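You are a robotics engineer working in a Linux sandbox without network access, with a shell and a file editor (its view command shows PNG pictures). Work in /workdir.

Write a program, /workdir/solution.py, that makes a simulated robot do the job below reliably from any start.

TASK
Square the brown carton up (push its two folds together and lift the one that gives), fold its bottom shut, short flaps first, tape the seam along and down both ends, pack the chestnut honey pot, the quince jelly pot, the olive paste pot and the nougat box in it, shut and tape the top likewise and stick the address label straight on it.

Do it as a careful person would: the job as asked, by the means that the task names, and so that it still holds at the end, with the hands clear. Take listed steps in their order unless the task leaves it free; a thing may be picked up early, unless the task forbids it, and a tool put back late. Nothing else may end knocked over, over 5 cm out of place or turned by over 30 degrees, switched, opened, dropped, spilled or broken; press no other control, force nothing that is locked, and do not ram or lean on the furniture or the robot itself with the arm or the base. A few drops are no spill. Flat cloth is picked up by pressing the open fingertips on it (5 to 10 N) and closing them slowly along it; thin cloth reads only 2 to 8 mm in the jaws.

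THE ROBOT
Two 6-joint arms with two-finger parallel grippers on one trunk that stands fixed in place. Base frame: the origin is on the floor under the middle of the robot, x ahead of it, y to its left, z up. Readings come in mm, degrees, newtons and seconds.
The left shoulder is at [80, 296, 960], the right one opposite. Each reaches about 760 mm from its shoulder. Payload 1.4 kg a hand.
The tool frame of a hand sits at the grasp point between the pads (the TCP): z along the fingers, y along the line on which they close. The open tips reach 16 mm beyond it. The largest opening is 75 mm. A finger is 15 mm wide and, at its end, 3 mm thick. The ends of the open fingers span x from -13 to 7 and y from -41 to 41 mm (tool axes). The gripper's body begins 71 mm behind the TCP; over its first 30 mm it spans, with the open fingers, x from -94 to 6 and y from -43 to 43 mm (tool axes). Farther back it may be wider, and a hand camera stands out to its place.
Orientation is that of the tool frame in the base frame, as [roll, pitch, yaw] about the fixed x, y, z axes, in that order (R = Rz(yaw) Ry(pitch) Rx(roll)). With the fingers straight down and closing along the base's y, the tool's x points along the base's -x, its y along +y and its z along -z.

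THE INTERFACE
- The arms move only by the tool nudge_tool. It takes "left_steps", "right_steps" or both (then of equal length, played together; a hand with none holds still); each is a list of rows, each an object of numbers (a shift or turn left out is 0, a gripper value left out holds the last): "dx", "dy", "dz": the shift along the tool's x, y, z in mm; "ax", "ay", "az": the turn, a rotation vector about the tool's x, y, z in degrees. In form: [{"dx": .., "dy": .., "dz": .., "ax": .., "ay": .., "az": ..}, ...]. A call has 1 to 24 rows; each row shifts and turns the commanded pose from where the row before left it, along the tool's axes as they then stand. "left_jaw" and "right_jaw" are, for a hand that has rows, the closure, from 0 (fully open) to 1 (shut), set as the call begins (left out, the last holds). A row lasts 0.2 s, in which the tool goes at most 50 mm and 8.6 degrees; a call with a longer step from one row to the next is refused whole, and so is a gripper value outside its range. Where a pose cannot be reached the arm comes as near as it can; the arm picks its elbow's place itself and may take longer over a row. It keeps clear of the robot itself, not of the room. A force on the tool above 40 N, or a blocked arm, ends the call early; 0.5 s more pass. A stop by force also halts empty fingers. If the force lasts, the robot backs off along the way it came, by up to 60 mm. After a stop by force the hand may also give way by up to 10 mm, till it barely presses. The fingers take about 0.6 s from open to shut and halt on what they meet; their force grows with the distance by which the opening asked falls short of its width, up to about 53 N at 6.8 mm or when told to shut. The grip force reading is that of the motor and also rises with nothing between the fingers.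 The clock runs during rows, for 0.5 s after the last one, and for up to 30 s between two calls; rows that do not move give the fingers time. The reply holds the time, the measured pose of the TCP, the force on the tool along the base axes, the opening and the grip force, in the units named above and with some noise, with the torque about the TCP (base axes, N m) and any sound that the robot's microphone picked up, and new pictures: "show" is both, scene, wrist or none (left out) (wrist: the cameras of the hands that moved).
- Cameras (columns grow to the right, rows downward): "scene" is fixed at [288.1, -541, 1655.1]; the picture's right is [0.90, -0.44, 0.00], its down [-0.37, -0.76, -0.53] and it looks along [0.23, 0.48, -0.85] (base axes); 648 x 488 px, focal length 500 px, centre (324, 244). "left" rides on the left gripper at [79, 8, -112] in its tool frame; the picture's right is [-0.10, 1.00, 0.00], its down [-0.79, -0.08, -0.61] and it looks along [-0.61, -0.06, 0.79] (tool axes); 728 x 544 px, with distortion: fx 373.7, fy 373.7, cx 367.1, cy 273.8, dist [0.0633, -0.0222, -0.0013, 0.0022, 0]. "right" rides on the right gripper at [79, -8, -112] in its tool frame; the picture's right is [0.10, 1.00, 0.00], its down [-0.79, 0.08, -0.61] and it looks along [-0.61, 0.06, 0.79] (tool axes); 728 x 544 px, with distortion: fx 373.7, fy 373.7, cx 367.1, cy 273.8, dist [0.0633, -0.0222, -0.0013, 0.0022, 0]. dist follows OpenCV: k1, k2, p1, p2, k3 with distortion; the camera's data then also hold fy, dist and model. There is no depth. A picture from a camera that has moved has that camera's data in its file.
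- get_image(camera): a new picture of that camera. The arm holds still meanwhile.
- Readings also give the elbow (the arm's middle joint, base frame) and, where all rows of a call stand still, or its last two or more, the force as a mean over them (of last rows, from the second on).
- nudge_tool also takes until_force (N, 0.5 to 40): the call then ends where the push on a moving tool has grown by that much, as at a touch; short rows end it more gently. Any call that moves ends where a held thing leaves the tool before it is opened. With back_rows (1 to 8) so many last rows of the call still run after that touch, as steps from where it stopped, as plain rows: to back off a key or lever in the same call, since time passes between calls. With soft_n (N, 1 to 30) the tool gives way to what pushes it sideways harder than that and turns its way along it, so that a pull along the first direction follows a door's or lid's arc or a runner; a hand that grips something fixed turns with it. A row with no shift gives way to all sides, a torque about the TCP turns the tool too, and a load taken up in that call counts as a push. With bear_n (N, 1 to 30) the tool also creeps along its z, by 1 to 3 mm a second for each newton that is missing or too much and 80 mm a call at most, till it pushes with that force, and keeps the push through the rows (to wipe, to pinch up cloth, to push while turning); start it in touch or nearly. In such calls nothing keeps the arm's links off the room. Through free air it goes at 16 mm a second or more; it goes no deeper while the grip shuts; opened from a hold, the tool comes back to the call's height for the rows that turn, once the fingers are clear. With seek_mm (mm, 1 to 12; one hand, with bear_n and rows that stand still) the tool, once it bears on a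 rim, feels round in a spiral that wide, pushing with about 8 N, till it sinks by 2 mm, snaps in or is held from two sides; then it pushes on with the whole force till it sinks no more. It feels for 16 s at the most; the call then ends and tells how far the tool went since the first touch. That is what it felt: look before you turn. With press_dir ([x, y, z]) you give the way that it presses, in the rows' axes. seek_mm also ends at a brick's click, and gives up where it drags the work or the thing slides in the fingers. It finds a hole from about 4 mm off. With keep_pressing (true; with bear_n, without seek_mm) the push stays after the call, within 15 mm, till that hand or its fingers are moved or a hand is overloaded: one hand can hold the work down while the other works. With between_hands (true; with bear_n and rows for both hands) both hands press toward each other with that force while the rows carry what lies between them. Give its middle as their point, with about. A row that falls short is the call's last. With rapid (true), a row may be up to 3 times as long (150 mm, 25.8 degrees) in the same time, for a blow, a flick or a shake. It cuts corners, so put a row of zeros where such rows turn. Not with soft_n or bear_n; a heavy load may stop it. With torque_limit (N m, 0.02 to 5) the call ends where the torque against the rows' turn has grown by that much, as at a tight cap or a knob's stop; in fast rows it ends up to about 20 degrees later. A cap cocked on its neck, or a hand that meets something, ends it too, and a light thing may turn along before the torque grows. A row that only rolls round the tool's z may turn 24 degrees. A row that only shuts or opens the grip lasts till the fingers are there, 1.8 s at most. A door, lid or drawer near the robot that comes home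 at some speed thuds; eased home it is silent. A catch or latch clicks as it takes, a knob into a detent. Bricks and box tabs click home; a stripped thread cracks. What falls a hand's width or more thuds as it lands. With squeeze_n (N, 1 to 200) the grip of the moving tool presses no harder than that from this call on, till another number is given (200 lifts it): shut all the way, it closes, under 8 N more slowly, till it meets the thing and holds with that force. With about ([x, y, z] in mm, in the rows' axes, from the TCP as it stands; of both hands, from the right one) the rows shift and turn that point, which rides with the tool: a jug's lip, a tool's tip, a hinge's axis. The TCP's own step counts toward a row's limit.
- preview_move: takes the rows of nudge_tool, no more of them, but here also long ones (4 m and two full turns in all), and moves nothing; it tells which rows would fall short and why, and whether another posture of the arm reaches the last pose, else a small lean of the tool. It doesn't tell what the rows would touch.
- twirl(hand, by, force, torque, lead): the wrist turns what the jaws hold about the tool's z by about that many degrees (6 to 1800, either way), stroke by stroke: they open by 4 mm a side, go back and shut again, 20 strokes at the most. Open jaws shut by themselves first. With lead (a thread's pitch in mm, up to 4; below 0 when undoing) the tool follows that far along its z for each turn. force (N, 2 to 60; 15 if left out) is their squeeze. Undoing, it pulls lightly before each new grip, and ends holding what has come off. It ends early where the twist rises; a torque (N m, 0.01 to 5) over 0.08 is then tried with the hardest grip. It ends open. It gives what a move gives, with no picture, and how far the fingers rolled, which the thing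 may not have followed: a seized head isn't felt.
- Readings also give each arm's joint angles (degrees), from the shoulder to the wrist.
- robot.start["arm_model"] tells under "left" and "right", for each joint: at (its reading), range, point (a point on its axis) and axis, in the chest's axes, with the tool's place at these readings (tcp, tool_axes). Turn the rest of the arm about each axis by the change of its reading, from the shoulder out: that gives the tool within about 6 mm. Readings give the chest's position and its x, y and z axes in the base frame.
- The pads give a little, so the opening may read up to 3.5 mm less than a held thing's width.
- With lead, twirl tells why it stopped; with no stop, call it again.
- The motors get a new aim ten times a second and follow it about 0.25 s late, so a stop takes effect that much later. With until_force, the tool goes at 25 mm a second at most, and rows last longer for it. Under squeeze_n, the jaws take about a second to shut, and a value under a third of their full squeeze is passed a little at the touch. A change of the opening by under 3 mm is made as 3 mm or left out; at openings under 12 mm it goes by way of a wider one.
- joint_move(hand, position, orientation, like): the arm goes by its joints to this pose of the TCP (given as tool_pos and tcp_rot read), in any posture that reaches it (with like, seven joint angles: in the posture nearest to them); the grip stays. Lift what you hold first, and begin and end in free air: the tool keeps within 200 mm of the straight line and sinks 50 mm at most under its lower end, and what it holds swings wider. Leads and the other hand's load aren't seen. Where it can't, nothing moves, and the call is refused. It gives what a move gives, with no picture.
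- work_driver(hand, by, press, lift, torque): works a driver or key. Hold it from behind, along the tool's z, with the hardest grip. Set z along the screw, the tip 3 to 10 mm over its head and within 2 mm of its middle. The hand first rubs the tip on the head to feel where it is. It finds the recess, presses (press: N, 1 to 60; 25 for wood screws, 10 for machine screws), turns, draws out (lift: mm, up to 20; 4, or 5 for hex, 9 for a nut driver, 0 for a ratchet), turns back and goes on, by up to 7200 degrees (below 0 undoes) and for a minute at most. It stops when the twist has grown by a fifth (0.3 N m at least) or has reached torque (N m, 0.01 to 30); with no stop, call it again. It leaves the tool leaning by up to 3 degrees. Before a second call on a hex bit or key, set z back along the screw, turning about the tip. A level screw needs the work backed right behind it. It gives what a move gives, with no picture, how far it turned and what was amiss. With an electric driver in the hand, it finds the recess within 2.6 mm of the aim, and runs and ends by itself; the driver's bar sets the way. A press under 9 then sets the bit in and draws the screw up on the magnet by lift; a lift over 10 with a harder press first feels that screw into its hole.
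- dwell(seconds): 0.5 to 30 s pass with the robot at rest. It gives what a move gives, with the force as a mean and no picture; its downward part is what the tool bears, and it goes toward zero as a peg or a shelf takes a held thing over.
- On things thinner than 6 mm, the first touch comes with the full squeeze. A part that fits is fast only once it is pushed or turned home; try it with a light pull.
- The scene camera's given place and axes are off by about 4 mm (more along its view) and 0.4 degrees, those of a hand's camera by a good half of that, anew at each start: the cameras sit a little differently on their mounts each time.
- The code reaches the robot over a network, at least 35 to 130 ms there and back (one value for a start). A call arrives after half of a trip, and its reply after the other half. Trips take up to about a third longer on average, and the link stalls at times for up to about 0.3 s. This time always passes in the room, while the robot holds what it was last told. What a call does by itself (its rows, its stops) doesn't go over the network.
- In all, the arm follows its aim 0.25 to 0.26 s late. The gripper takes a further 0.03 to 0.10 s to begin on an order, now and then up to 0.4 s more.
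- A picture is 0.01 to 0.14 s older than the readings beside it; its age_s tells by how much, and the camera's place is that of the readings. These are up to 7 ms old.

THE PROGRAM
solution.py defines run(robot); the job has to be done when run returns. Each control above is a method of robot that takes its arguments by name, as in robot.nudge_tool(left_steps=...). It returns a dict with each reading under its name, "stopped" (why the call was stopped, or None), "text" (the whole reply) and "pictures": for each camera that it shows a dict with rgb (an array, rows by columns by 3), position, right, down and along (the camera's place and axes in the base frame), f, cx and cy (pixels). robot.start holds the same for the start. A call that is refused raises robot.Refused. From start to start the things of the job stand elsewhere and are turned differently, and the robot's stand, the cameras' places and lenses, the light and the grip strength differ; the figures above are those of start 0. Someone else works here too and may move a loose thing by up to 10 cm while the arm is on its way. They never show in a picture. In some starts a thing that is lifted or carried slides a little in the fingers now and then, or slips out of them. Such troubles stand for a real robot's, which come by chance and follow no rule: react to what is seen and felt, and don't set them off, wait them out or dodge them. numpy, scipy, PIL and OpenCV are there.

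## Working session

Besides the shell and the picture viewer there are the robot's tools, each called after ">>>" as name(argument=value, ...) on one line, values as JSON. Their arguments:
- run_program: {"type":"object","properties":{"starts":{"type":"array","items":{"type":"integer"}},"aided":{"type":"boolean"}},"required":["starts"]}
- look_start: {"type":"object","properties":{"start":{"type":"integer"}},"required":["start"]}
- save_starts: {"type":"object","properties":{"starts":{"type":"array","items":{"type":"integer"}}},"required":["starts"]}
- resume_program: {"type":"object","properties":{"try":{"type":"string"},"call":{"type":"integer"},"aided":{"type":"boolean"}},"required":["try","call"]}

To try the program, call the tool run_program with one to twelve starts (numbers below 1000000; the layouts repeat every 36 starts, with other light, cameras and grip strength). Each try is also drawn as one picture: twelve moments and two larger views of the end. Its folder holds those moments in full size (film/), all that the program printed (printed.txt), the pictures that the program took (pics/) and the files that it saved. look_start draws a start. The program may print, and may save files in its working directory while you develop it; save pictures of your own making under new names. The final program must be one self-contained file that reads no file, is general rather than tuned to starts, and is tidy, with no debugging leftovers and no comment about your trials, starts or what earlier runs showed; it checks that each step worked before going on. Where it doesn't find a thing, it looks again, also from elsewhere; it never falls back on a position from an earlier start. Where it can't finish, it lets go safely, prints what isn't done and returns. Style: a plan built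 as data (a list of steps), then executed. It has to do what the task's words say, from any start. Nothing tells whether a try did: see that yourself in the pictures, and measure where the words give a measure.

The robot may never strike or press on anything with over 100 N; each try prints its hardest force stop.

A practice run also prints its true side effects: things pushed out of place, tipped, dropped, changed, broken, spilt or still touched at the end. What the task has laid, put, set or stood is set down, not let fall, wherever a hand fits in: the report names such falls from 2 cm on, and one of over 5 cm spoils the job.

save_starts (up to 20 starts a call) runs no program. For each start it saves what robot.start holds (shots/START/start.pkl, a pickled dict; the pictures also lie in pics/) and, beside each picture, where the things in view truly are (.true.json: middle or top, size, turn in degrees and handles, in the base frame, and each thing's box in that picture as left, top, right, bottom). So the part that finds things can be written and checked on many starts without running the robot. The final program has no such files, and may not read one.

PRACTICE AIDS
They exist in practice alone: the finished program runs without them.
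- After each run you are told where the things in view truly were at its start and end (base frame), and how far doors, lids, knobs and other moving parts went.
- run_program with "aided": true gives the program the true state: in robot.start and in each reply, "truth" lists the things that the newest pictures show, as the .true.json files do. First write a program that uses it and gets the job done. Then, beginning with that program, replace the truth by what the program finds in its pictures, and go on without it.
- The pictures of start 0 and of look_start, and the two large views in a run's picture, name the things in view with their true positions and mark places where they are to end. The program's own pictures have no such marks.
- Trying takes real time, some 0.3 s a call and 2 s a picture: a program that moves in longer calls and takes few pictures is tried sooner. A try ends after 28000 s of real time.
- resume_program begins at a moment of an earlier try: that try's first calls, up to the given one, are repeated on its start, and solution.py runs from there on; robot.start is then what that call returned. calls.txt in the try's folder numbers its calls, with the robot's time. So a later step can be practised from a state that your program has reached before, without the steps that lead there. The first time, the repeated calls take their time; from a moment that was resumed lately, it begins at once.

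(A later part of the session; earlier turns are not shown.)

```bash
cd /workdir; cat src/e_job.py src/d_carton.py
```

```text
# ---------------------------------------------------------------- the job

def HOOK(*a): pass


SEAM = spin(2, 122.0) @ X
FAR = np.cross(SEAM, Z)

# The gun's roller along the seam and above it, the gun's lean, and its push ahead and down in N.
STROKE = {
    'to the end': [(-55, -45, -15, 0, 0), (-32, -47, -40, 0, 0), (-26, -47, -40, 0, 0), (-20, -47, -40, 1, 0)],
    'up': [*[(-20, up, -40, 4, 0) for up in (-46, -33, -21, -9)], (-20, -4, -40, 1, 0), (-22, 14, -35, 0, 0)],
    'onto the top': [(-10, 16, -24, 0, 0), (0, 15, -12, 0, 0), (6, 12, 0, 0, 2), (11, 12, 0, 0, 6)],
    'along': [(along, 12, 0, 0, 6) for along in (32, 45, 60, 75, 90, 105)],
    'on': [(105 + 2 * lean - lean // 60 * 5, 12, lean, 0, 6) for lean in range(10, 61, 10)],
    'round the edge': [(224, 12, 62, 0, 2), (246, 14, 70, 0, 0), (248, -2, 70, 0, 0), (246, -9, 70, -1, 0)],
    'down': [(246, up, 70, -4, 0) for up in (-9, -21, -33, -45)],
    'cut': [(246, -45, lean, -3, 0) for lean in (60, 52, 44, 36, 28, 22)]}

BENCH, PACKING = vec(420, -120), vec(380, -55)
ATTEMPTS = 3
RAISED, HOOKING = -24.0, 30.0
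FIXED = ('feeder', 'label', 'leaflet', 'gun')


def squared(carton):
    """How the flat carton will lie once it has been pushed open and has sprung back."""
    return carton.changed(opened=58).folded(BOTTOM, {BACK: RAISED})


def seam_of(carton):
    """The frame at the right end of the seam on top: x along the seam, z up."""
    along = carton.outward(carton.wall_toward(SEAM))
    return pose(carton.frame[:3, 3], axes(Z, along)) @ pose((-LENGTH / 2 - CARD, 0, HINGE[FRONT] + CARD / 2))


def first_possible(action, choices):
    for choice in choices[:-1]:
        try:
            return action(choice)
        except NoRoom:
            pass
    return action(choices[-1])


class Job:
    def __init__(self, robot):
        self.rig = Rig(robot)
        self.carton = self.gun = self.gun_home = self.label = None
        self.loose, self.taped, self.passing, self.troubled = list(GOODS), set(), [], False

    def attempt(self, step, *arguments):
        """Does a step; where it goes wrong, lets go, sees how the carton has been left and begins anew."""
        for count in range(1, ATTEMPTS + 1):
            self.troubled = count > 1
            try:
                if self.troubled and self.carton and max(state.opened for state in [self.carton, *self.passing]) > FLAT:
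                    self.find_carton(HANDS, 4, 8, others=map(self.carton.let_go_at, self.passing[::-2]))
                    self.clear_hands()
                self.passing = []
                return step(self, *arguments)
            except (Trouble, self.rig.robot.Refused) as trouble:
                print('RETRY', trouble)
                self.stand_back()
                if count == ATTEMPTS:
                    raise Trouble(str(trouble)) from trouble

    def stand_back(self):
        """Sets down what the hands carry, lets go and takes them out of the way."""
        for hand in (RIGHT, LEFT, RIGHT):
            for action in (self.put_back, self.release, self.rig.park):
                with suppress(Trouble, self.rig.robot.Refused):
                    action(hand)

    def put_back(self, hand):
        rig, arm = self.rig, self.rig[hand]
        if arm.carried and arm.width > 1.2:
            rig.travel(hand, shifted(arm.taken_at, 70 * Z), step=25, twist=6)
            rig.move({hand: arm.taken_at}, step=6)
        arm.carry()

    def release(self, hand):
        arm = self.rig[hand]
        if not arm.carried and (arm.taken_at is not None or self.rig.clearance(hand, arm.q) < 5):
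            self.let_go(hand, min(arm.width + 12, 75), 45)

    # ---- finding things

    def keep(self, carton):
        self.carton = carton
        self.rig.things['carton'] = carton.boxes()

    def survey(self):
        """Finds the flat carton and, from pictures of it, how far the joints are off their readings."""
        rig = self.rig
        rig.things['unknown'] = [block((170, 1000), (-800, 600), (TABLE, TABLE + 85)),
                                 block((640, 1000), (-600, 200), (TABLE, 1050))]
        for hand in HANDS:
            rig.synchronise(hand)
        views = [rig.picture(hand) for hand in HANDS]
        for hand in HANDS:
            rig.park(hand)
        views.append(rig.picture('scene'))
        spot = spot_flat_carton(views)
        for y in (-150, -350, 50):
            if spot is None:
                views += filter(None, [rig.look(RIGHT if y < 0 else LEFT, vec(430, y, TABLE), X * 0.3 - Z, 420)])
                spot = spot_flat_carton(views)
        if spot is None:
            raise Trouble('the flat carton is not to be seen')
        middle = Carton(spot).frame[:3, 3]
        for hand in HANDS:
            views += rig.tour(hand, middle, 8)
            rig.park(hand)
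        spread = np.r_[ARM_SPREAD, ARM_SPREAD, SCENE_SPREAD]
        for _ in range(2):
            fit = Fit(flat_shape, spot, (30, 30, 6), views, 48, sway=rig.camera_pose, extra_spread=spread)
            for view in views:
                view.frame = rig.camera_pose(view, fit.extra)
            spot = right_way_round(fit.values, views)
            if norm(spot - fit.values) < 1:
                break
        if fit.quality < 0.5:
            raise Trouble('what was taken for the flat carton does not have its shape')
        for hand, errors in zip(HANDS, fit.extra[:-6].reshape(2, -1)):
            rig[hand].calibrate(errors)
        rig.scene_error = fit.extra[-6:]
        self.keep(Carton(spot))
        self.views, self.fit = views[2:], fit

    def search(self, name, spot):
        """Looks over the table from more and more places till spot(views) finds a thing."""
        for x, y in [(x, y) for x in (150, 350) for y in (250, 0, -250, -500)] + [(None, None)]:
            found = spot(self.views)
            if found is not None:
                return found
            if x is not None:
                self.views += filter(None, [self.rig.look(LEFT if y >= 0 else RIGHT, vec(self.front + x, y, TABLE),
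                                                          vec(x / 500, 0, -1), 400)])
        raise Trouble(f'the {name} is not to be seen')

    def find_the_rest(self):
        """Finds the table's edges and what else stands on it."""
        rig, views = self.rig, self.views
        self.front = -table_edge(views, -X, np.arange(-450, -90, 4.0), np.arange(-700, 300, 15.0))
        middle = vec(self.front + 170, self.carton.spot[1] + 290, TABLE + 30)
        looks = {LEFT: [(vec(-30, 40, 0), -Z), (vec(40, -60, 0), vec(1, -.3, -1)), (vec(70, 40, 0), vec(.6, -.6, -1))],
                 RIGHT: [(vec(20, -60, 0), vec(.4, 1, -1)), (vec(280, -390, 50), vec(1, 0, -.6))]}
        self.views = views[:1]
        for hand in HANDS:
            self.views += filter(None, [rig.look(hand, middle + by, sight, 380) for by, sight in looks[hand]])
            if hand == LEFT:
                rig.park(hand)
        self.side = table_edge(views + self.views, Y, np.arange(250, 650, 4.0), self.front + np.arange(20, 600, 15.0))
        rig.things['leaflet'] = self.search('leaflet', lambda seen: spot_leaflet(seen + views[1::3], self.front))
        self.keep_label(self.search('label', spot_label))
        for name in GOODS:
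            rig.things[name] = [self.search(name, lambda seen: self.spot(name, seen, middle, 330))]
        del rig.things['unknown'][1]
        self.find_gun()
        del rig.things['unknown']
        self.bench, self.packing = self.stand_near(BENCH, (570, 440)), self.stand_near(PACKING, (490, 490))
        print('table', self.front, self.side, 'bench', self.bench, self.packing)

    def screens(self, *skip):
        return [box.corners() for name, boxes in self.rig.things.items() if name not in skip for box in boxes]

    def room_around(self, outlines, wanted):
        """A cost for outlines (..., n, 3) that leave less than the wanted room to things that are to stay."""
        return sum(np.maximum(room - apart(outlines, box.corners()), 0)
                   for name, room in zip(FIXED, wanted) for box in self.rig.things[name][:3])

    def stand_near(self, wish, reaches):
        """The nearest place where the carton has room to be worked on."""
        moves, far = table_moves(np.r_[wish, 0], 120, 5)
        outline = place(pose(np.r_[wish, 0], axes(Z, SEAM)), CORNERS * (LENGTH / 2 + CARD, WIDTH / 2 + CARD, 0))
        outlines = outline + moves[:, None, :3, 3]
        overhang = np.maximum(self.front - 25 - outlines[..., 0].min(1), 0)
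        stretch = sum(np.maximum(norm(wish + moves[:, :2, 3] - shoulder_axis(hand)[:2]) - reach, 0)
                      for hand, reach in zip(HANDS, reaches))
        tight = self.room_around(outlines, (25, 25, 80, 25)) + np.maximum(-20 - moves[:, 0, 3], 0)
        return wish + moves[np.argmin(far + stretch + 3 * (tight + overhang)), :2, 3]

    def measure(self, views, guess, shear, flaps):
        """Fits the carton to pictures; shear and flaps tell how far its angles may be off the guess."""
        def carton(values):
            return guess.changed(spot=values[:3], opened=values[3], flaps=values[4:].reshape(2, 4))

        def fitted(start):
            return Fit(lambda values: {'taped card': carton(values).parts()}, np.r_[start.spot, start.opened, start.flaps.ravel()],
                       np.r_[12, 12, 4, shear, spread.ravel()], views, 16, {'taped card': screens})
        spread, screens = np.where(guess.flaps == 90, 0.01, flaps), self.screens('carton', 'leaflet')
        fit = fitted(guess)
        end = guess.upper_end
        swung = swing_flaps(carton(fit.values), end, np.flatnonzero(spread[end] > 2), fit)
        if np.abs(swung.flaps - carton(fit.values).flaps).max() > 5:
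            fit = max(fit, fitted(swung), key=lambda one: one.quality)
        found = carton(fit.values)
        return fit.quality * (fit.matched > 30), found.changed(flaps=np.where(guess.flaps == 90, 90, found.flaps)), fit

    def find_carton(self, hands, shear=1.0, flaps=1.5, reach=110.0, others=()):
        """Looks at the carton, from more places if need be, and keeps it as it is found: as expected, or like others."""
        rig, views, carton = self.rig, [self.rig.picture('scene')], self.carton
        guesses = [carton.changed(opened=carton.opened + k * shear) for k in ((-1, 0, 1) if shear > 4 else (0,))] + [*others]
        for angle, distance, enough in ((0, 400, 0.8), (45, 440, 0.75), (-45, 480, 0.65), (0, 520, 0.55)):
            for hand in hands:
                sight = unit((carton.frame[:3, 3] - shoulder_axis(hand)) * (1, 1, 0)) @ spin(2, angle)
                views += filter(None, [rig.look(hand, carton.frame[:3, 3], 0.7 * sight - Z, distance, firm=0.5)])
            found = []
            for guess in guesses:
                moves, far = table_moves(guess.frame[:3, 3], reach, 10, range(-20, 21, 5))
                score = match(views, [('taped card', guess.rim(), 1)], moves) - far / 4000
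                found.append(self.measure(views, guess.moved(moves[score.argmax()]), shear, flaps))
            quality, best, self.fit = max(found, key=lambda one: one[0])
            self.views = views
            if quality > enough:
                self.passing = []
                return self.keep(best)
        raise Trouble('the carton is not to be seen as it should be')

    # ---- hands at work

    def pick(self, hand, states, offers, width=0.0, skip=(), other=None):
        """The best of the ways on offer, while the carton goes through its states."""
        work, self.passing = in_turn([state.boxes() for state in states]), states
        self.k = self.rig.choose(hand, *offers, ('carton', *skip), width, work, other=other)
        way = offers[0][self.k]
        print(hand, self.rig.chosen, way[1, :3, 3], way[1, :3, 2] * 100, way[-1, :3, 2] * 100)
        return way

    def follow(self, ways, widths, outcome, force=5.0):
        """Takes hands to the beginnings of their ways and along them together, pushing ahead with their fingertips."""
        rig = self.rig
        for hand, way in ways.items():
            rig.travel(hand, way[0], jaws={hand: widths[hand]}, margin=15)
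            rig.guide(hand, TIP)
        count = len(way)
        for k in [0, *range(count), count - 1]:
            ahead = {hand: unit(place(way[k], TIP) - place(way[k - 1], TIP)) * (k > 1) for hand, way in ways.items()}
            off = rig.glide({hand: way[k] for hand, way in ways.items()}, {hand: force * ahead[hand] for hand in ways}, 7, 4)
            print('   off', k, *[o[:3] for o in off.values()], *[rig[hand].force for hand in ways])
        self.keep(outcome)

    def grasp(self, hand, before, frame, width, squeeze):
        """Takes the open fingers to a frame from one before it, and shuts them."""
        rig = self.rig
        rig.travel(hand, before, jaws={hand: width}, margin=15)
        rig.guide(hand, 0 * Z)
        for share in (0.15, 0.3, 0.8, 1):
            off = rig.glide({hand: partway(before, frame, share)}, step=10)
        rig.grip(hand, 0, hold=6, squeeze_n=squeeze)
        print('   grasp', off[hand], rig[hand].width)
        rig[hand].taken_at = frame
        return rig[hand].width

    def let_go(self, hand, width=20.0, back=55.0):
        self.rig.grip(hand, width, hold=4)
        self.rig.back_off(hand, back)

    def press(self, hand, frames, force):
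        """Leads the fingertips through frames and presses them down at the last."""
        self.rig.guide(hand, TIP)
        for frame in frames:
            self.rig.glide({hand: frame})
        self.rig.glide({hand: frames[-1]}, {hand: -force * Z})

    def lift_off(self, hand, height=45.0):
        rig, frame = self.rig, self.rig[hand].led
        rig.glide({hand: frame})
        rig.glide({hand: shifted(frame, height * Z)}, step=9)

    def leaning(self, count, spread=0.8, about=-Z):
        """Rotations of a hand that points more or less down, and how far each leans."""
        random = self.rig.random
        pointing = unit(random.normal(0, 1, (count, 3)) * (1, 1, 0) * random.uniform(0, spread, (count, 1)) + about)
        return axes(pointing, random.normal(0, 1, (count, 3))), np.degrees(np.arccos(-pointing[:, 2]))


# ---------------------------------------------------------------- the carton

LENGTH, WIDTH, CARD, FLAP = 220.0, 160.0, 3.5, 81.0
HINGE = (50.5, 47.0, 50.5, 47.0)
FRONT, LEFT_END, BACK, RIGHT_END = range(4)
BOTTOM, TOP = 0, 1
FLAT, KEPT = 2.0, 0.55


class Carton:
    """Own axes: x to its left end, y from front wall to back wall, z to its top, from the tube's middle.

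    spot: x, y and yaw on the table. Lying on its front wall, its top points the way of the yaw, and from
    there it is tipped about its long axis: by 90 it stands on its head, by -90 upright. opened is the
    angle between front wall and left end. flaps[BOTTOM or TOP][wall] is 90 when shut.
    """

    def __init__(self, spot, opened=FLAT, tipped=0.0, flaps=np.zeros((2, 4)), lift=0.0):
        self.spot, self.opened, self.tipped, self.lift = np.array(spot, float), opened, tipped, lift
        self.flaps = np.array(flaps, float)
        end = HINGE[FRONT] + (FLAP if sin(tipped) > 0 else CARD / 2)
        height = abs(cos(tipped)) * (CARD + sin(opened) * WIDTH / 2) + abs(sin(tipped)) * end
        self.frame = (flat_pose(*spot, TABLE + height + lift) @ pose(rotation=spin(1, tipped) @ axes(X, Y))
                      @ pose(-cos(opened) * WIDTH / 2 * X))
        self.ahead, self.left = spin(2, spot[2]).T[:2]
        self.upper_end = TOP if tipped < 0 else BOTTOM

    def changed(self, **changes):
        return Carton(**{key: getattr(self, key) for key in ('spot', 'opened', 'tipped', 'flaps', 'lift')} | changes)

    def moved(self, move):
        return self.changed(spot=np.r_[place(move, np.r_[self.spot[:2], 0])[:2], self.spot[2] + yaw_of(move[:3, 0])])

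    def placed(self, middle, wall, direction):
        """The carton with its middle at a place, and a wall facing a direction."""
        here = self.frame[:3, 3] * (1, 1, 0)
        return self.moved(flat_pose(*middle, yaw_of(direction) - yaw_of(self.outward(wall)), 0) @ pose(-here))

    def opened_to(self, angle, keep):
        """The carton at another angle, with one wall left where it is."""
        was, spot = self.boxes()[keep].frame, self.spot.copy()
        spot[2] += wrap(yaw_of(was[:3, 0]) - yaw_of(self.changed(opened=angle).boxes()[keep].frame[:3, 0]))
        spot[:2] += (was - self.changed(opened=angle, spot=spot).boxes()[keep].frame)[:2, 3]
        return self.changed(opened=angle, spot=spot)

    def folded(self, end, angles):
        """The carton with the flaps of some walls at other angles."""
        flaps = self.flaps.copy()
        flaps[end, list(angles)] = list(angles.values())
        return self.changed(flaps=flaps)

    def let_go_at(self, state):
        """How the carton comes to rest if it is taken to a state and let go there."""
        return state.changed(flaps=self.flaps + KEPT * (state.flaps - self.flaps), lift=0, tipped=90 * round(state.tipped / 90))

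    def on_flap(self, end, wall, out, along=0.0):
        """A point on a flap's outer face, so far out from its hinge and along it from the middle; and the normal."""
        frame, outer = self.flap(end, wall).frame, -1 if end == TOP else 1
        return place(frame, [along, outer * CARD / 2, out - FLAP / 2]), outer * frame[:3, 1]

    def outward(self, wall):
        folds = self.folds()
        return self.frame[:3, :3] @ unit(np.cross(folds[(wall + 1) % 4] - folds[wall], Z))

    def wall_toward(self, direction):
        return max(range(4), key=lambda wall: self.outward(wall) @ direction)

    def folds(self):
        side = vec(-cos(self.opened), sin(self.opened), 0) * WIDTH
        front = np.array([-X, X]) * LENGTH / 2
        return np.vstack([front, front[::-1] + side]) - side / 2

    def boxes(self):
        """Four walls, four bottom flaps, four top flaps."""
        folds, walls, flaps = self.folds(), [], ([], [])
        for k in range(4):
            a, b = folds[k], folds[(k + 1) % 4]
            along = unit(b - a)
            out = np.cross(along, Z)
            middle = (a + b) / 2 + out * CARD / 2
            walls.append(Box(self.frame @ pose(middle, axes(Z, along)), (norm(b - a), CARD, 2 * HINGE[k])))
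            for end, up in ((BOTTOM, -Z), (TOP, Z)):
                reach = up * cos(self.flaps[end, k]) - out * sin(self.flaps[end, k])
                frame = pose(middle + up * HINGE[k] + reach * FLAP / 2, axes(reach, along))
                flaps[end].append(Box(self.frame @ frame, (norm(b - a) - 6, CARD, FLAP)))
        return walls + flaps[BOTTOM] + flaps[TOP]

    def balls(self, frame):
        """Balls along the tube's edges and across its walls, in the axes of a frame."""
        folds = self.folds()
        ring = np.vstack([np.linspace(a, b, 4, endpoint=False) for a, b in zip(folds, np.roll(folds, -1, 0))])
        ends = HINGE[FRONT] - 6 + FLAP * cos(self.flaps.min(1))
        middles = np.vstack([ring + z * Z for z in np.linspace(-ends[BOTTOM], ends[TOP], 5)])
        return np.c_[place(inverse(frame) @ self.frame, middles), np.full(len(middles), 14)]

    def rim(self):
        """Points a little inside the edges of walls and flaps."""
        return np.vstack([place(box.frame, [(x, 0, z) for x in (-1, 0, 1) for z in (-1, 1)] * (box.half - 4))
                          for box in self.boxes()])

    def flap(self, end, wall):
        return self.boxes()[4 + 4 * end + wall]

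    def parts(self):
        return [box.corners() for box in self.boxes()]


def swing_flaps(carton, end, walls, fit):
    """The carton with these flaps swung to where it covers the most card and the least else in a fit's pictures."""
    gains = [(view.like('taped card') - view.like('table') - view.like('white')) * (hidden['taped card'] == 0)
             * (norm(view.frame[:3, 3] - carton.frame[:3, 3]) / view.focal[0]) ** 2 for view, hidden in zip(fit.views, fit.hidden)]
    frames = [fit.frame(index) for index in range(len(gains))]
    for wall in walls:
        index, was = 4 + 4 * end + wall, carton.flaps[end, wall]
        angles = np.r_[was, np.arange(-42, 90, 6)]
        score, parts = -25 * np.abs(angles - was), carton.parts()
        flaps = [carton.folded(end, {wall: angle}).parts()[index] for angle in angles]
        for view, frame, gain in zip(fit.views, frames, gains):
            open_gain = gain * (view.outline(parts[:index] + parts[index + 1:], frame) == 0)
            score += [open_gain[view.outline([flap], frame) > 0].sum() for flap in flaps]
        carton = carton.folded(end, {wall: angles[score.argmax()]})
    return carton


def table_map(views, colour, z, cell=6.0):
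    """A plan of the table: above 0 where the colour shows at height z, below 0 where bare table does."""
    xs, ys = np.arange(100, 900, cell), np.arange(-800, 550, cell)
    grid = np.stack([*np.meshgrid(xs, ys, indexing='ij'), np.full((len(xs), len(ys)), z)], -1)
    score = sum(view.sample(colour, grid) - view.sample('table', grid) for view in views)
    return grid, (score / np.maximum(sum(view.sees(grid).astype(int) for view in views), 1)).astype(np.float32)


def best_rectangle(grid, score, size, rim, yaws):
    """x, y, yaw and score of the rectangle that is fullest inside and emptiest around."""
    cell = grid[1, 0, 0] - grid[0, 0, 0]
    steps = np.arange(-(count := int((norm(size) / 2 + rim) / cell) + 1), count + 1) * cell
    offsets, best = np.stack(np.meshgrid(steps, steps, indexing='ij'), -1), (0, 0, 0, -np.inf)
    for yaw in yaws:
        out = (np.abs(offsets @ spin(2, yaw)[:2, :2]) - np.asarray(size) / 2).max(-1)
        inside, around = out < 0, (out > 0) & (out < rim)
        fits = cv2.filter2D(score, -1, (inside / inside.sum() - 0.6 * around / around.sum()).astype(np.float32),
                            borderType=cv2.BORDER_CONSTANT)
        where = np.unravel_index(fits.argmax(), fits.shape)
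        if fits[where] > best[3]:
            best = (*grid[where][:2], yaw, fits[where])
    return best


def flat_shape(values):
    return {'card': Carton(values).parts()}


def spot_flat_carton(views):
    """A first guess at where the flat carton lies; None if it does not show."""
    x, y, yaw, score = best_rectangle(*table_map(views, 'card', TABLE + 9), (262, 380), 30, range(-90, 90, 3))
    return vec(x - 80 * sin(yaw), y + 80 * cos(yaw), yaw) if score > 0.5 else None


def half_turned(spot):
    return np.r_[place(flat_pose(*spot), [0, -WIDTH, 0])[:2], wrap(spot[2] + 180)]


def right_way_round(spot, views):
    """The flat carton's outline is the same both ways round; the slots between its flaps are not."""
    frame, darkness = flat_pose(*spot, TABLE + 11), []
    for slot in (-50, -110):
        points = place(frame, [[[s * x, slot + y, 0] for s in (-1, 1) for x in range(62, 124, 6)]
                               for y in range(-16, 17, 2)])
        depth = 0.0
        for view in views:
            seen = view.sees(points).all(0)
            if seen.sum() > 3:
                level = view.at(view.colours[..., 2], view.project(points))[:, seen].mean(1)
                depth += (np.median(level) - level.min()) * seen.sum()
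        darkness.append(depth)
    return spot if darkness[0] >= darkness[1] else half_turned(spot)
```

```bash
cd /workdir; cat src/g_flaps.py src/k_run.py
```

```text
    # ---- the flaps

    def sides(self):
        """The walls at the seam's left and right end, the far one and the near one."""
        return [self.carton.wall_toward(way) for way in (SEAM, -SEAM, FAR, -FAR)]

    def folding(self, end, *stages, start=None):
        """The carton at moments on its way through stages of flap angles; the first moment comes twice."""
        states = [start or self.carton] * 2
        for goals in stages:
            start = states[-1].flaps[end]
            count = int(max(abs(goal - start[wall]) for wall, goal in goals.items()) / 14) + 1
            states += [states[-1].folded(end, {wall: start[wall] + k / count * (goal - start[wall])
                                               for wall, goal in goals.items()}) for k in range(1, count + 1)]
        return states

    def pinches(self, states, end, wall, corner=None, count=4000):
        """Ways for a hand to pinch a flap and go with it, beginning clear of it; and their cost.

        It is taken at its free edge, or at the corner that lies toward a direction.
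        """
        random, flaps = self.rig.random, [state.flap(end, wall) for state in states]
        along, slant = random.uniform(-1, 1, count) * (flaps[0].half[0] - 20), random.uniform(-62, 62, count)
        depth, cost = np.full(count, 20.0), 0.1 * np.abs(slant)
        if corner is not None:
            sign, depth = np.sign(flaps[0].frame[:3, 0] @ corner), random.uniform(16, 30, count)
            along, slant = sign * (flaps[0].half[0] - random.uniform(14, 24, count)), sign * (65 + slant / 3)
        rotation = spin(1, slant) @ DOWN @ spin(2, random.choice([0, 180], count))
        grips = pose(np.outer(along, X) + np.outer(FLAP / 2 - depth, Z), rotation)
        ways = np.array([flap.frame for flap in flaps]) @ grips[:, None]
        ways[:, 0] = ways[:, 0] @ pose(-52 * Z)
        return ways, cost

    def pinch(self, hand, way):
        if not 1.2 < self.grasp(hand, way[0], way[1], 32, 30) < 6:
            raise Trouble('the flap is not in the fingers')

    def pushes(self, states, end, wall, outs, sideways, toward, width=0.0, count=4000):
        """Ways for a fingertip to follow a flap, beginning clear of it; and their cost.

        The tip slips from outs[0] to outs[1] from the hinge, at a place in the range sideways, counted from
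        the flap's middle toward a direction. Of open fingers, the outer one pushes and both end level.
        """
        random, outward = self.rig.random, states[0].outward(wall)
        side = np.cross(Z, outward) * np.sign(np.cross(Z, outward) @ toward)
        angles = np.array([state.flaps[end, wall] for state in states])
        share = (angles - angles[0]) / (angles[-1] - angles[0])
        points, normals = map(np.array, zip(*[state.on_flap(end, wall, out) for state, out
                                              in zip(states, outs[0] + share * (outs[1] - outs[0]))]))
        points[0] += 12 * normals[0] + 30 * Z
        points[1] += 6 * normals[1]
        points = points + random.uniform(*sideways, (count, 1, 1)) * side
        first = random.uniform(-15, 55, count)
        last = np.zeros(count) if width else random.uniform(-25, 55, count)
        lean = (first[:, None] + np.outer(last - first, share))[..., None]
        slant = random.uniform(-50, 50, (count, 1, 1)) + random.uniform(-25, 25, (count, 1, 1)) * (1 - share[:, None])
        pointing = -(outward * sin(lean) + Z * cos(lean)) * cos(slant) + side * sin(slant)
        if width:
            flip = random.choice([-1, 1], (count, 1, 1))
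            rotation = axes(pointing, y=outward * flip)
            points = points - rotation[..., 1] * flip * (width / 2 + TIP_HALF[1])
        else:
            rotation = axes(pointing, random.normal(0, 1, (count, 1, 3)) * (1, 1, 0))
        return touching(points, normals, rotation), 0.2 * np.abs(first - 25) + 0.1 * np.abs(slant[:, -1, 0])

    def bend(self, states, end, walls, corner=None):
        """Each hand pinches the flap of its wall and takes it through the carton's states; they keep hold."""
        rig, ways, other = self.rig, {}, None
        for hand, wall in walls.items():
            skip = ['other'] * (other is None and len(walls) > 1)
            ways[hand] = self.pick(hand, states, self.pinches(states, end, wall, corner), 16, skip, other)
            other = rig[hand].reach(ways[hand])[0]
        for hand, way in ways.items():
            self.pinch(hand, way)
        rig.move({hand: way[2:-1] for hand, way in ways.items()}, step=7, twist=3.5, hold=15)
        rig.settle({hand: way[-2] for hand, way in ways.items()})
        print('   bent', *[change_between(rig[hand].tool, way[-2]) for hand, way in ways.items()], *[rig[hand].force for hand in ways])
        rig.move({hand: way[-1] for hand, way in ways.items()}, step=7, twist=3.5)
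        self.keep(states[-1])

    def lean_flap(self, end, wall):
        """The right hand leans a short flap in and keeps hold; it pulls the carton square and into place meanwhile."""
        carton = self.carton
        square = carton.opened_to(135 - carton.opened / 2, (wall + 2) % 4)
        states = [carton, carton, square] + [square.folded(end, {wall: angle})
                                             for angle in np.linspace(carton.flaps[end, wall], 52, 6)[1:]]
        there = states[-1].changed(opened=90).placed(self.bench, self.sides()[0], SEAM)
        self.bend(states + [there, there.folded(end, {wall: 30})], end, {RIGHT: wall})

    def span_flaps(self, end, carton, skip=()):
        """How the right hand's open fingers push the right short flap down and come to rest on both."""
        _, right, far, _ = self.sides()
        states = self.folding(end, {right: 97}, start=carton)
        with self.rig.keeping_free([carton.folded(end, {far: angle}).flap(end, far) for angle in (20, 40, 60, 80)]):
            return states, self.pick(RIGHT, states, self.pushes(states, end, right, (63, 72), (15, 55), -FAR, 75), 75, skip)

    def lean_left_flap(self, end):
        left = self.sides()[0]
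        if self.carton.flaps[end, left] < 18:
            self.spread_long_flaps(end, -2 if self.troubled else 2.5)
            self.lean_flap(end, left)
            self.let_go(RIGHT)
            self.find_carton([RIGHT], shear=4, flaps=3)
        if self.carton.flaps[end, left] < 18:
            raise Trouble('the short flap does not go in')

    def spread_long_flaps(self, end, most):
        """Bends the long flaps out if they lean in by more than an angle, so that the short ones pass between them."""
        for wall in self.sides()[2:]:
            if self.carton.flaps[end, wall] > most:
                states = self.folding(end, {wall: -20}, {wall: -8})
                self.let_go(first_possible(lambda hand: self.bend(states, end, {hand: wall}) or hand, (RIGHT, LEFT)))
                self.clear_hands()

    def fold_short_flaps(self, end):
        """Folds both short flaps down and leans the far long one over them, which keeps them there."""
        rig, (left, right, far, near) = self.rig, self.sides()
        if self.carton.flaps[end, far] > 22:
            return self.keep(self.carton.folded(end, {left: 86, right: 86}))
        if self.carton.flaps[end, right] < 18:
            self.lean_flap(end, right)
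            self.find_carton([LEFT], shear=3, flaps=3, reach=30)
        else:
            self.bring_to(self.bench)
            self.keep(self.carton.folded(end, {left: 25, right: 25}))
        HOOK(self, 'locked')
        states = self.folding(end, {left: 101})
        later = rig.joints(RIGHT, self.span_flaps(end, states[-1], ['other'])[1])
        with rig.keeping_free([Balls(*rig[RIGHT].balls(later[[0, 2, 4, -1]], 75))]):
            way = self.pick(LEFT, states, self.pushes(states, end, left, (40, 32), (-55, 55), FAR))
        self.follow({LEFT: way}, {LEFT: 0}, states[-1], 6)
        self.release(RIGHT)
        self.find_carton([RIGHT], shear=2, flaps=4, reach=30)
        HOOK(self, 'shortL')
        states, way = self.span_flaps(end, self.carton)
        self.follow({RIGHT: way}, {RIGHT: 75}, states[-1])
        rig.back_off(LEFT, 40)
        self.keep(self.carton.folded(end, {left: 95}))
        HOOK(self, 'shorts')
        try:
            self.lean_long_flap(end, far)
        finally:
            rig.move({RIGHT: way[-2::-1]}, step=14)
        self.keep(self.carton.folded(end, {left: 86, right: 86}))
        rig.park(RIGHT)
        self.let_go(LEFT)
        self.find_carton([LEFT], shear=2, flaps=4)
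        if self.carton.flaps[end, far] < 22:
            raise Trouble('the long flap does not stay over the short ones')

    def fold_long_flaps(self, end):
        far, near = self.sides()[2:]
        self.bring_to(self.bench)
        if self.carton.flaps[end, near] < 22:
            self.lean_long_flap(end, near)
            self.let_go(LEFT)
            self.find_carton([LEFT], shear=2, flaps=4)
        HOOK(self, 'long')
        self.crease(end)
        if self.carton.flaps[end, [far, near]].min() < 38:
            raise Trouble('the long flaps spring back too far')

    def lean_long_flap(self, end, wall):
        """The left hand takes a long flap by its corner, bends it as far as there is room and keeps hold."""
        def bend(angle):
            states = self.folding(end, {wall: angle}) + [self.carton.folded(end, {wall: 0.6 * angle})]
            self.bend(states, end, {LEFT: wall}, SEAM)
        first_possible(bend, (70, 63, 57, 52, 47))

    def crease(self, end):
        """Presses both leaning long flaps right down, from opposite sides, so that they spring back less."""
        rig, (far, near) = self.rig, self.sides()[2:]
        states = self.folding(end, {far: 89, near: 89})
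        top = pose(self.carton.frame[:3, 3] + HINGE[FRONT] * Z, axes(Z, SEAM))
        rig.grip(LEFT, 0)
        with rig.keeping_free([block((-300, -30), (-200, 200), (100, 400), top)]):
            left = self.pick(LEFT, states, self.pushes(states, end, far, (65, 60), (0, 15), SEAM), skip=['other'])
        right = self.pick(RIGHT, states, self.pushes(states, end, near, (65, 60), (-15, 0), SEAM),
                          other=rig[LEFT].reach(left)[0])
        self.follow({LEFT: left, RIGHT: right}, {LEFT: 0, RIGHT: 0}, self.carton.folded(end, {far: 48, near: 48}))
        rig.robot.dwell(seconds=8)
        rig.move({LEFT: left[-2::-1], RIGHT: right[-2::-1]}, step=14)
        rig.park(LEFT)
        self.find_carton([RIGHT], shear=1, flaps=4, reach=30)

    # ---- turning over

    def clasps(self, path, wall, spot, count=3000):
        """Ways for shut fingertips to press on a wall and go with the carton, beginning and ending clear; and their cost.

        The spot is given in the carton's axes, from the wall's middle. The hand may tip less than the carton,
        which then swings on the fingertips by its own weight.
        """
        random, frames = self.rig.random, np.array([state.boxes()[wall].frame for state in path])
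        own_axes = frames[0, :3, :3].T @ path[0].frame[:3, :3]
        around, slant, lag = random.uniform((0, 25, 0), (360, 72, 0.7), (count, 1, 3)).T[..., None].swapaxes(1, 2)
        rotation = axes((X * cos(around) + Z * sin(around)) * sin(slant) + Y * cos(slant), random.normal(0, 1, (count, 1, 3)))
        rotation = spin(1, own_axes[1, 0] * lag[..., 0] * [path[0].tipped - state.tipped for state in path]) @ rotation
        grips = touching(own_axes @ spot - CARD / 2 * Y, -Y, rotation)
        grips[:, [0, -1]] = shifted(grips[:, [0, -1]], -22 * Y)
        return frames @ grips, (0.3 * np.abs(slant - 45) + 40 * lag).ravel()

    def tip_over(self, goal, spot, lift=14.0):
        """Takes the carton between both hands' fingertips and sets it down as the goal shows it."""
        rig, start = self.rig, self.carton
        change = np.r_[goal.spot[:2] - start.spot[:2], wrap(goal.spot[2] - start.spot[2])]
        path = [start] * 2 + [start.changed(spot=start.spot + change * k, lift=lift,
                                            tipped=start.tipped + k * (goal.tipped - start.tipped))
                              for k in np.linspace(0, 1, 7)] + [goal] * 2
        walls = dict(zip(HANDS, self.sides()))
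        ways = {hand: self.pick(hand, path, self.clasps(path, wall, spot), 0, ['other']) for hand, wall in walls.items()}
        for hand, way in ways.items():
            rig.travel(hand, way[0], jaws={hand: 0}, margin=15)
            rig.guide(hand, TIP)
        for k, force in [(0, 0), (1, 0), (1, 3), *((k, 12) for k in range(1, len(path) - 1)), (-2, 0), (-1, 0)]:
            off = rig.glide({hand: way[k] for hand, way in ways.items()},
                            {hand: -force * path[k].outward(wall) for hand, wall in walls.items()})
            HOOK(self, k, off)
        self.keep(goal)
        self.find_carton([RIGHT], shear=1, flaps=3, others=[goal.changed(tipped=goal.tipped + by) for by in (-90, 90) if lift])

    def bring_to(self, middle, within=45.0):
        """Slides the carton to a place, with its seam the usual way, unless it stands so."""
        goal = self.carton.placed(middle, self.sides()[0], SEAM)
        if norm(goal.rim() - self.carton.rim()).max() > within:
            self.tip_over(goal, (0, 0, 0), 0)

    def turn_upright(self):
        """Tips the carton by quarter turns, each time holding it where it comes to hang as it is to stand."""
        self.make_room()
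        for _ in range(4):
            tipped, middle, spot = -90, self.packing, (0, 5 * cos(self.carton.tipped), 36)
            if self.carton.tipped == 90:
                tipped, middle, spot = 0, self.bench, (0, 60, 2)
            if self.carton.tipped != -90:
                self.tip_over(self.carton.changed(tipped=tipped).placed(middle, self.sides()[0], SEAM), spot)
        if self.carton.tipped != -90:
            raise Trouble('the carton does not come upright')

    def swing_short_flaps(self, angle, rest, middle):
        """Both hands bend the short top flaps to an angle, from which they spring back, and draw the carton to a place."""
        left, right = self.sides()[:2]
        states = self.folding(TOP, {left: angle, right: angle}) + [self.carton.folded(TOP, {left: rest, right: rest})]
        self.bend(states + [states[-1].placed(middle, left, SEAM)] * 2, TOP, {LEFT: left, RIGHT: right})
        for hand in HANDS:
            self.let_go(hand)
        self.rig.park(LEFT)
        self.find_carton([RIGHT], shear=0.3, flaps=5)

    def raise_short_flaps(self):
        for name in GOODS:
            self.rig.things.pop(name, None)
        self.spread_long_flaps(TOP, 1.3)
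        first_possible(lambda angle: self.swing_short_flaps(angle, KEPT * angle - 12, self.bench), (18, 10, 3))

    def open_out(self):
        self.swing_short_flaps(-52, -28, self.packing)
        self.rig.park(RIGHT)


PLAN = [
    ('find the flat carton', Job.survey),
    ('find the other things', Job.find_the_rest),
    ('lay the carton out', Job.lay_out),
    ('square the carton up', Job.square_up),
    ('stand it on its head', Job.stand_on_head),
    ('push it on till it stays square', Job.set_square),
    ('lean a short bottom flap in', Job.lean_left_flap, BOTTOM),
    ('fold the short bottom flaps down', Job.fold_short_flaps, BOTTOM),
    ('fold the long bottom flaps over them', Job.fold_long_flaps, BOTTOM),
    ('tape its bottom', Job.seal, BOTTOM),
    ('turn it upright', Job.turn_upright),
    ('open its top out', Job.open_out),
    *[(f'pack the {name}', Job.pack, name) for name in GOODS],
    ('see that all goods are in', Job.check_goods),
    ('raise the short top flaps', Job.raise_short_flaps),
    ('lean a short top flap in', Job.lean_left_flap, TOP),
    ('fold the short top flaps down', Job.fold_short_flaps, TOP),
    ('fold the long top flaps over them', Job.fold_long_flaps, TOP),
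    ('tape its top', Job.seal, TOP),
    ('lay the gun back', Job.return_gun),
    ('stick the label on', Job.stick_label),
    ('see that the label is on', Job.check_label),
    ('take the hands clear', Job.clear_hands),
]


def run(robot):
    job = Job(robot)
    for index, (_, step, *arguments) in enumerate(PLAN):
        try:
            job.attempt(step, *arguments)
        except Trouble as trouble:
            print(f'Stopped: {trouble}. Not done:', '; '.join(name for name, *_ in PLAN[index:]))
            return
    print('The carton is packed, taped and labelled.')
```

```bash
cd /workdir; cat dev/runner.py dev/build.py dev/stub.sh dev/auto.sh dev/lg.sh dev/ed.py; cat /tmp/g5.py; cat /tmp/m.py; ls runs | tail -12; ls runs/088_start60 runs/088_start60/pics | head -60
```

```text
from dv import *
import contextlib
def brief(job,tag,cams=('scene',)):
    rb=job.rig.robot; T={} if cams else dict(rb.fresh)
    for c in cams: job.rig.picture(c); T.update(rb.fresh)
    o=f'   [{tag}] #{rb.n}'
    for n,t in sorted(T.items(),key=lambda k:(k[0].split()[-2:],k[0])):
        c=[int(v) for v in t.get('centre',[])]
        if n=='brown carton': o+=f" C{c} y{t['yaw']:.0f} t{t['tilt']}"
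        elif 'flap' in n or n.endswith('left wall'): o+=' '+''.join(w[0] for w in n.split()[2:]).replace('bf','B').replace('tf','T')+f"{t['now']:.0f}"
        elif c and 'carton' not in n:
            key=(c,round(t.get('yaw',0)),t.get('tilt',0)); was=SEEN.get(n); SEEN[n]=key
            if was is not None and (norm(np.subtract(c,was[0]))>3 or abs(key[2]-was[2])>3): o+=f" !{n[:12]}{c} y{key[1]} t{key[2]}"
    print(o.replace(', ',','))
SEEN={}; WATCH=[False]
def hook(job,tag,*a):
    if tag=='finger':
        h=a[0]; arm=job.rig[h]; F=flat_pose(*job.carton.spot); print('   ',h[0],'tip',place(inverse(F)@arm.tool,arm.point),'miss',a[1]@F[:3,:3],'F',arm.force@F[:3,:3])
    elif tag=='taped': pack_views(job,a[0],f'taped_{job.rig.robot.n}.pkl',frame=a[1])
    elif tag=='inhand':
        v=job.rig.picture(RIGHT); job.rig.picture('scene'); pack_views(job,[v],f'inhand_{job.rig.robot.n}.pkl',tool=job.rig[RIGHT].tool,G=job.gun_in_hand); brief(job,tag,())
    elif isinstance(tag,tuple):
        S=seam_of(job.carton); r=job.rig[RIGHT]; l=job.rig[LEFT]; I=lambda v:' '.join(str(int(round(x))) for x in v)
        print('  row',I(tag[:3]),'|',I(place(inverse(S)@r.tool,r.point)),'| F',I(r.force@S[:3,:3]),'| L',I(l.force@S[:3,:3]),f"| {job.rig.heard.count('rip')}{'s'*job.rig.heard.count('snap')}")
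    elif isinstance(tag,int):
        if WATCH[0]: brief(job,f'{tag} '+' '.join(str(o[:3].round()) for o in a[0].values()))
    elif isinstance(tag,str):
        if job.rig.robot.truth: brief(job,tag)
        if tag in('pinned','raised','held'):
            for h in HANDS: rep(job,h,'      ')
_fc=Job.find_carton
def fc(job,*a,**k):
    was,things=job.carton,dict(job.rig.things)
    try: return _fc(job,*a,**k)
    except Trouble: sheet(job,job.views,'lost.png'); raise
    finally: cs(job,f'   #{job.rig.robot.n} v{len(job.views)}'); pack_views(job,job.views,f'fc_{job.rig.robot.n}.pkl',was=was,things=things,a=a,k={x:y for x,y in k.items() if x!='others'},got=job.carton)
Job.find_carton=fc
def go(robot,resume=None,until=None,plan=None):
    main.HOOK=hook; t=time.time(); plan=plan or PLAN; msg='done'
    with open('log.txt','w',buffering=1) as f, contextlib.redirect_stdout(f):
        if resume: job=restore(robot,resume[0],str(resume[1])); first=resume[1]+1; job.views=[]
        else: job=begin(robot); first=0
        for n,tr in job.rig.robot.truth.items():
            if 'centre' in tr: SEEN[n]=([int(v) for v in tr['centre']],round(tr.get('yaw',0)),tr.get('tilt',0))
        for k,(name,step,*a) in list(enumerate(plan))[first:until]:
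            print(f'>> {k} {name} {time.time()-t:.0f}s')
            try: job.attempt(step,*a) if hasattr(job,'attempt') else step(job,*a)
            except Exception as e:
                msg=f'{k} {name}: {e!r} @'+'/'.join(f'{x.name}' for x in traceback.extract_tb(e.__traceback__)[1:]); print(msg)
                if not isinstance(e,Trouble): traceback.print_exc(file=f)
                brief(job,'fail',('scene',LEFT,RIGHT)); break
            if k and job.rig.robot.truth: brief(job,'end')
            save(job,str(k))
    print(msg,f'{time.time()-t:.0f}s cpu{time.process_time():.0f}')
    return job
def auto(robot,*cands):
    import re
    def when(c): return float(re.search(rf'== {c[1]} call \d+ t([\d.]+)',open(f'/workdir/runs/{c[0]}/log.txt').read())[1])
    c=min(cands,key=lambda c:abs(when(c)-robot.start['t'])); print(c,when(c),robot.start['t'])
    return go(robot,resume=c[:2],until=c[2])
import glob
def build(out='/workdir/dev/main.py'):
    open(out,'w').write(''.join(open(f).read() for f in sorted(glob.glob('/workdir/src/[a-z]_*.py'))))
if __name__=='__main__': build()
#!/bin/bash
cat > /workdir/solution.py <<F
import os; os.environ['OPENBLAS_NUM_THREADS']='1'
import sys; sys.path.insert(0,'/workdir/dev')
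from runner import *
def run(robot): go(robot$1)
F
#!/bin/bash
cat > /workdir/solution.py <<F
import os; os.environ['OPENBLAS_NUM_THREADS']='1'
import sys; sys.path.insert(0,'/workdir/dev')
from runner import *
def run(robot): auto(robot,$1)
F
#!/bin/bash
# lg.sh run step [lines]
awk -v s=">> $2 " 'index($0,s)==1{p=1;print;next} /^>> /{p=0} p' /workdir/runs/$1/log.txt | grep -v "^   off\|clear per\|  best room" | sed 's/  */ /g; s/\[ /[/g' | cut -c1-${W:-170} | head -${3:-30}
def sub(f,a,b,n=1):
    f='/workdir/src/'+f if '/' not in f else f
    s=open(f).read(); assert s.count(a)>=1,(f,a); open(f,'w').write(s.replace(a,b,n))
def cut(f,a,b,new):
    """replace from the start of a up to the start of b (None: end)"""
    f='/workdir/src/'+f if '/' not in f else f
    s=open(f).read(); i=s.index(a); j=len(s) if b is None else s.index(b,i+1); open(f,'w').write(s[:i]+new+s[j:])
import sys,re,collections; sys.path.insert(0,'/workdir/dev')
from dv import *
from scipy.optimize import least_squares
S=pickle.load(open('/tmp/guardS.pkl','rb'))
NAMES=['up','up','elbow','f1','f','f','f','joint','drop','motor']+['body']*12+['neck','neck','neck3','side','cam']+['stalk']*5+['tip']*8+['finger']*12+['motor2','mid']
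G=list(dict.fromkeys(NAMES)); gi=np.array([G.index(n) for n in NAMES])
def B(h,q,w):
    m,r=arm_balls(h,q,np.vstack([body_balls(h),finger_balls(w)])); _,(s,e,k,j,mid,mot)=chain(h,q); return np.vstack([m,mot,mid]),np.r_[r,30,30],unit(mot-mid),unit(j-mid)
A=[np.array(x) for x in zip(*[B(s[1],s[2],s[4]) for s in S])]; O=[np.array(x) for x in zip(*[B(LEFT if s[1]==RIGHT else RIGHT,s[3],s[5]) for s in S])]
kind=np.array([s[0] or 'free' for s in S]); sh=np.array([shoulder_axis(s[1]) for s in S]); n=len(G)
def adj(A,p):
    m=A[0].copy(); m[:,9]+=A[2]*p[n]+A[3]*p[n+1]; m[:,-2]+=A[2]*p[n+2]+A[3]*(40+p[n+3]); return m,A[1]+p[:n][gi]
def gaps(p,detail=False):
    (m,r),(o,ro)=adj(A,p),adj(O,p); d=np.sqrt(np.maximum((m**2).sum(-1)[:,:,None]+(o**2).sum(-1)[:,None]-2*m@o.swapaxes(1,2),0))-r[:,:,None]-ro[:,None]
    T=block((-80,160+p[n+4]),(-432,432),(818+p[n+5],873+p[n+6])); g=np.minimum(T.distance(m),TRUNK[1].distance(m)-p[n+8])
    own=(norm(m[:,10:,None]-m[:,None,:3])-r[:,None,:3]).min(-1); g[:,10:]=np.minimum(g[:,10:],np.minimum(own,norm(m[:,10:]-sh[:,None]+20*Z)-70-p[n+7]))
    return (d,g-r) if detail else (d.min((1,2)),(g-r).min(1))
def res(p):
    a,b=gaps(p); e=np.r_[a[kind=='arm'],b[kind=='body']]; e=np.where(e>0,2.0*e,e); return np.r_[e,np.minimum(a,0)[kind=='free']*.7,np.minimum(b,0)[kind=='free']*.7,0.5*p]
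p=least_squares(res,np.zeros(n+9),loss='soft_l1',f_scale=6,diff_step=None,max_nfev=40).x
print(dict(zip(G+['mx','mz','m2x','m2z','front','bottom','top','base','pole'],p.round(1).tolist())))
a,b=gaps(p); print(np.percentile(a[kind=='arm'],[0,5,25,50,75,95,100]),np.percentile(b[kind=='body'],[0,5,25,50,75,95,100]))
d,g=gaps(p,1)
for k in np.where((kind=='arm')&(a>5))[0]: i,j=np.unravel_index(d[k].argmin(),d[k].shape); print(NAMES[i],NAMES[j],int(a[k]),end='; ')
for k in np.where((kind=='body')&(b>5))[0]: print('T',NAMES[g[k].argmin()],int(b[k]),end='; ')
import sys,cv2,numpy as np,glob
# m.py out run:pic[:x0,y0,x1,y1] ...
ims=[]
for a in sys.argv[1:]:
    r,p,*c=a.split(':'); im=cv2.imread(glob.glob(f'/workdir/runs/{r}/pics/{p}*.png')[0] if '/' not in p else f'/workdir/runs/{r}/{p}')
    if c: x0,y0,x1,y1=map(int,c[0].split(',')); im=im[y0:y1,x0:x1]
    ims.append(cv2.resize(im,(560,420),interpolation=cv2.INTER_CUBIC))
n=2 if len(ims) in(2,4) else min(3,len(ims)); ims+=[ims[0]*0]*(-len(ims)%n)
cv2.imwrite('/workdir/v/m.png',np.vstack([np.hstack(ims[i:i+n]) for i in range(0,len(ims),n)]))
085_start3
086_start30
087_start3
088_start37
088_start39
088_start46
088_start49
088_start53
088_start56
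088_start60
088_start66
089_start56
runs/088_start60:
calls.txt
ck_0.pkl
ck_1.pkl
ck_10.pkl
ck_11.pkl
ck_12.pkl
ck_13.pkl
ck_14.pkl
ck_2.pkl
ck_3.pkl
ck_4.pkl
ck_5.pkl
ck_6.pkl
ck_7.pkl
ck_8.pkl
ck_9.pkl
fc_232.pkl
fc_249.pkl
fc_268.pkl
fc_288.pkl
fc_304.pkl
fc_319.pkl
fc_336.pkl
fc_368.pkl
fc_385.pkl
fc_405.pkl
fc_496.pkl
fc_531.pkl
fc_552.pkl
fc_571.pkl
fc_596.pkl
fc_615.pkl
fc_687.pkl
fc_720.pkl
film
film.png
log.txt
pics
printed.txt
solution.py
taped_498.pkl
taped_501.pkl

runs/088_start60/pics:
000_left.json
000_left.png
000_right.json
000_right.png
000_scene.json
000_scene.png
003_left.json
003_left.png
004_right.json
004_right.png
008_scene.json
008_scene.png
010_left.json
010_left.png
013_left.json
```

```bash
cd /workdir; cp -r src dev/src_ctx13; time python /tmp/g5.py; echo; python /tmp/m.py 088_start60:335 088_start60:336 2>&1 | tail -1; ls runs/088_start60/pics | grep -E "^3[2-4].*png"
```

```text
{'up': -2.2, 'elbow': 18.2, 'f1': 0.0, 'f': -4.0, 'joint': 4.6, 'drop': -6.5, 'motor': 5.1, 'body': -7.9, 'neck': -10.7, 'neck3': -3.7, 'side': -8.9, 'cam': -8.1, 'stalk': -1.9, 'tip': -5.8, 'finger': -5.2, 'motor2': 8.1, 'mid': -3.4, 'mx': 12.8, 'mz': -4.3, 'm2x': 8.3, 'm2z': -17.5, 'front': 11.2, 'bottom': -25.5, 'top': -7.6, 'base': 10.6, 'pole': -13.4}
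[-17.5 -12.4  -5.8  -0.3   3.    8.5  39.7] [-15.5  -7.8  -3.6  -0.9   0.9   3.5   7.2]
body up 6; finger up 12; finger up 13; finger up 39; elbow finger 7; elbow finger 6; motor finger 6; body motor 9; motor body 6; motor2 finger 6; motor joint 5; finger motor 6; motor body 7; motor body 6; motor2 body 7; tip body 8; motor body 8; motor finger 6; motor2 finger 8; motor finger 9; motor2 finger 12; finger motor2 5; finger motor2 5; body joint 15; finger motor2 5; elbow finger 8; mid motor 7; T finger 6; T body 6; T body 5; T cam 6; T finger 7; 
320_scene.png
333_scene.png
335_right.png
336_scene.png
348_scene.png
real	2m9.814s
user	1m39.734s
sys	0m29.829s
```

```bash
cd /workdir; awk -v s=">> 7 " 'index($0,s)==1{p=1;print;next} /^>> /{p=0} p' runs/088_start60/log.txt | sed 's/  */ /g; s/\[ /[/g' | cut -c1-190 | head -50
```

```text
>> 7 fold the short bottom flaps down 937s
right [14.5 9.2 18.9] [468.8 -235.4 959.5] [24.1 14.3 -96. ] [49.2 -25.9 -83.1]
 grasp [-0.6 0.9 -0.8 0.2 0.4 0.6] 3.0
 bent [-1. -0.7 0.1 -0.3 0. 0.2] [-1.1 1. 1.2]
 #319 v2 fit [392.4 -168.7 -144.2] o85 B[-2 30 -16 30] T[1 0 1 -1] q0.90/77
 [locked] #320 bB-15 fB-2 lB30 rB27 C[463,-121,851] y127 t90 lw84 bT1 lT-0
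right [31.9 20.3 2.2] [379.4 -237.6 979.6] [34. 60.5 -72. ] [31.4 18.9 -93.1]
left [29.5 19.5 1.3] [306. -87. 950.5] [58.8 -13.5 -79.7] [35.8 -32.9 -87.4]
 off 0 [-6.6 1.8 -3.9] [2.5 -4.1 2. ]
 off 0 [-5.9 3.1 -3.6] [-0.5 1. -1.9]
 off 1 [-1.3 -4.1 1.3] [-0.9 0.6 1.3]
 off 2 [0.1 5. 1.2] [-2.3 3.3 3.2]
 off 3 [0. 5. 2.1] [-2.7 2.2 6.6]
 off 4 [-0.9 5.9 5.5] [-2.8 2.2 6.2]
 off 5 [-1.5 3.8 3.9] [-3.3 2.5 13.2]
 off 6 [-1.5 3. -0.3] [-3.8 6.7 18.7]
 off 7 [-0.7 3.6 -1.6] [-3.9 5.7 22.2]
 off 7 [-0. 3.1 -2.8] [-3.8 5.8 21.9]
 #336 v2 fit [398.4 -170.3 -143. ] o84 B[-2 31 -27 100] T[1 -1 0 1] q0.88/140
 [shortL] #337 bB-27 fB-2 lB27 rB80 C[463,-125,851] y127 t90 lw85 bT0 fT2 rT-0
right [20. 15.2 2.7] [389.8 -235.3 982.5] [21.5 57.5 -78.9] [36.7 22.5 -90.3]
 off 0 [-6.2 -6.2 1. ] [2.9 0.3 1.3]
 off 0 [-6.5 -5.7 -0.7] [3.2 -1.3 0.4]
 off 1 [4.3 -2.4 -3. ] [3.7 -0.1 1.4]
 off 2 [3.8 -3.4 3.9] [3.1 -4.4 2.8]
 off 3 [1.4 -0.5 3.9] [3.4 -4.3 4.5]
 off 4 [-1. 2.3 1.5] [2.6 -4.6 7.9]
 off 5 [-6.1 2.8 -3.8] [-1. -5. 15.2]
 off 6 [3.9 -1.2 2. ] [1.6 -1.4 4.7]
 off 6 [3.4 -1.1 2.8] [0. -1. 4.1]
 [shorts] #349 bB-23 fB-1 lB99 rB94 C[457,-112,851] y125 t90 lw88 bT-2 lT-0 rT-0
left [20.1 7.1 25.6] [411.3 -48.6 966. ] [56.3 -76.4 -31.5] [74. -63.1 -23.4]
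 grasp [1. 0.1 1.3 0.2 -0.2 -0. ] 3.0
 bent [-0.7 0.4 -0.8 0.6 -0.3 0. ] [-0.4 0.2 4.2]
 #368 v3 fit [389.1 -159.3 -144.3] o88 B[36 86 -22 78] T[2 -1 0 0] q0.91/185
 [end] #369 bB-23 fB36 lB88 rB83 C[457,-113,851] y126 t90 lw88 bT-1 lT-0
== 7 call 369 t640.9
```

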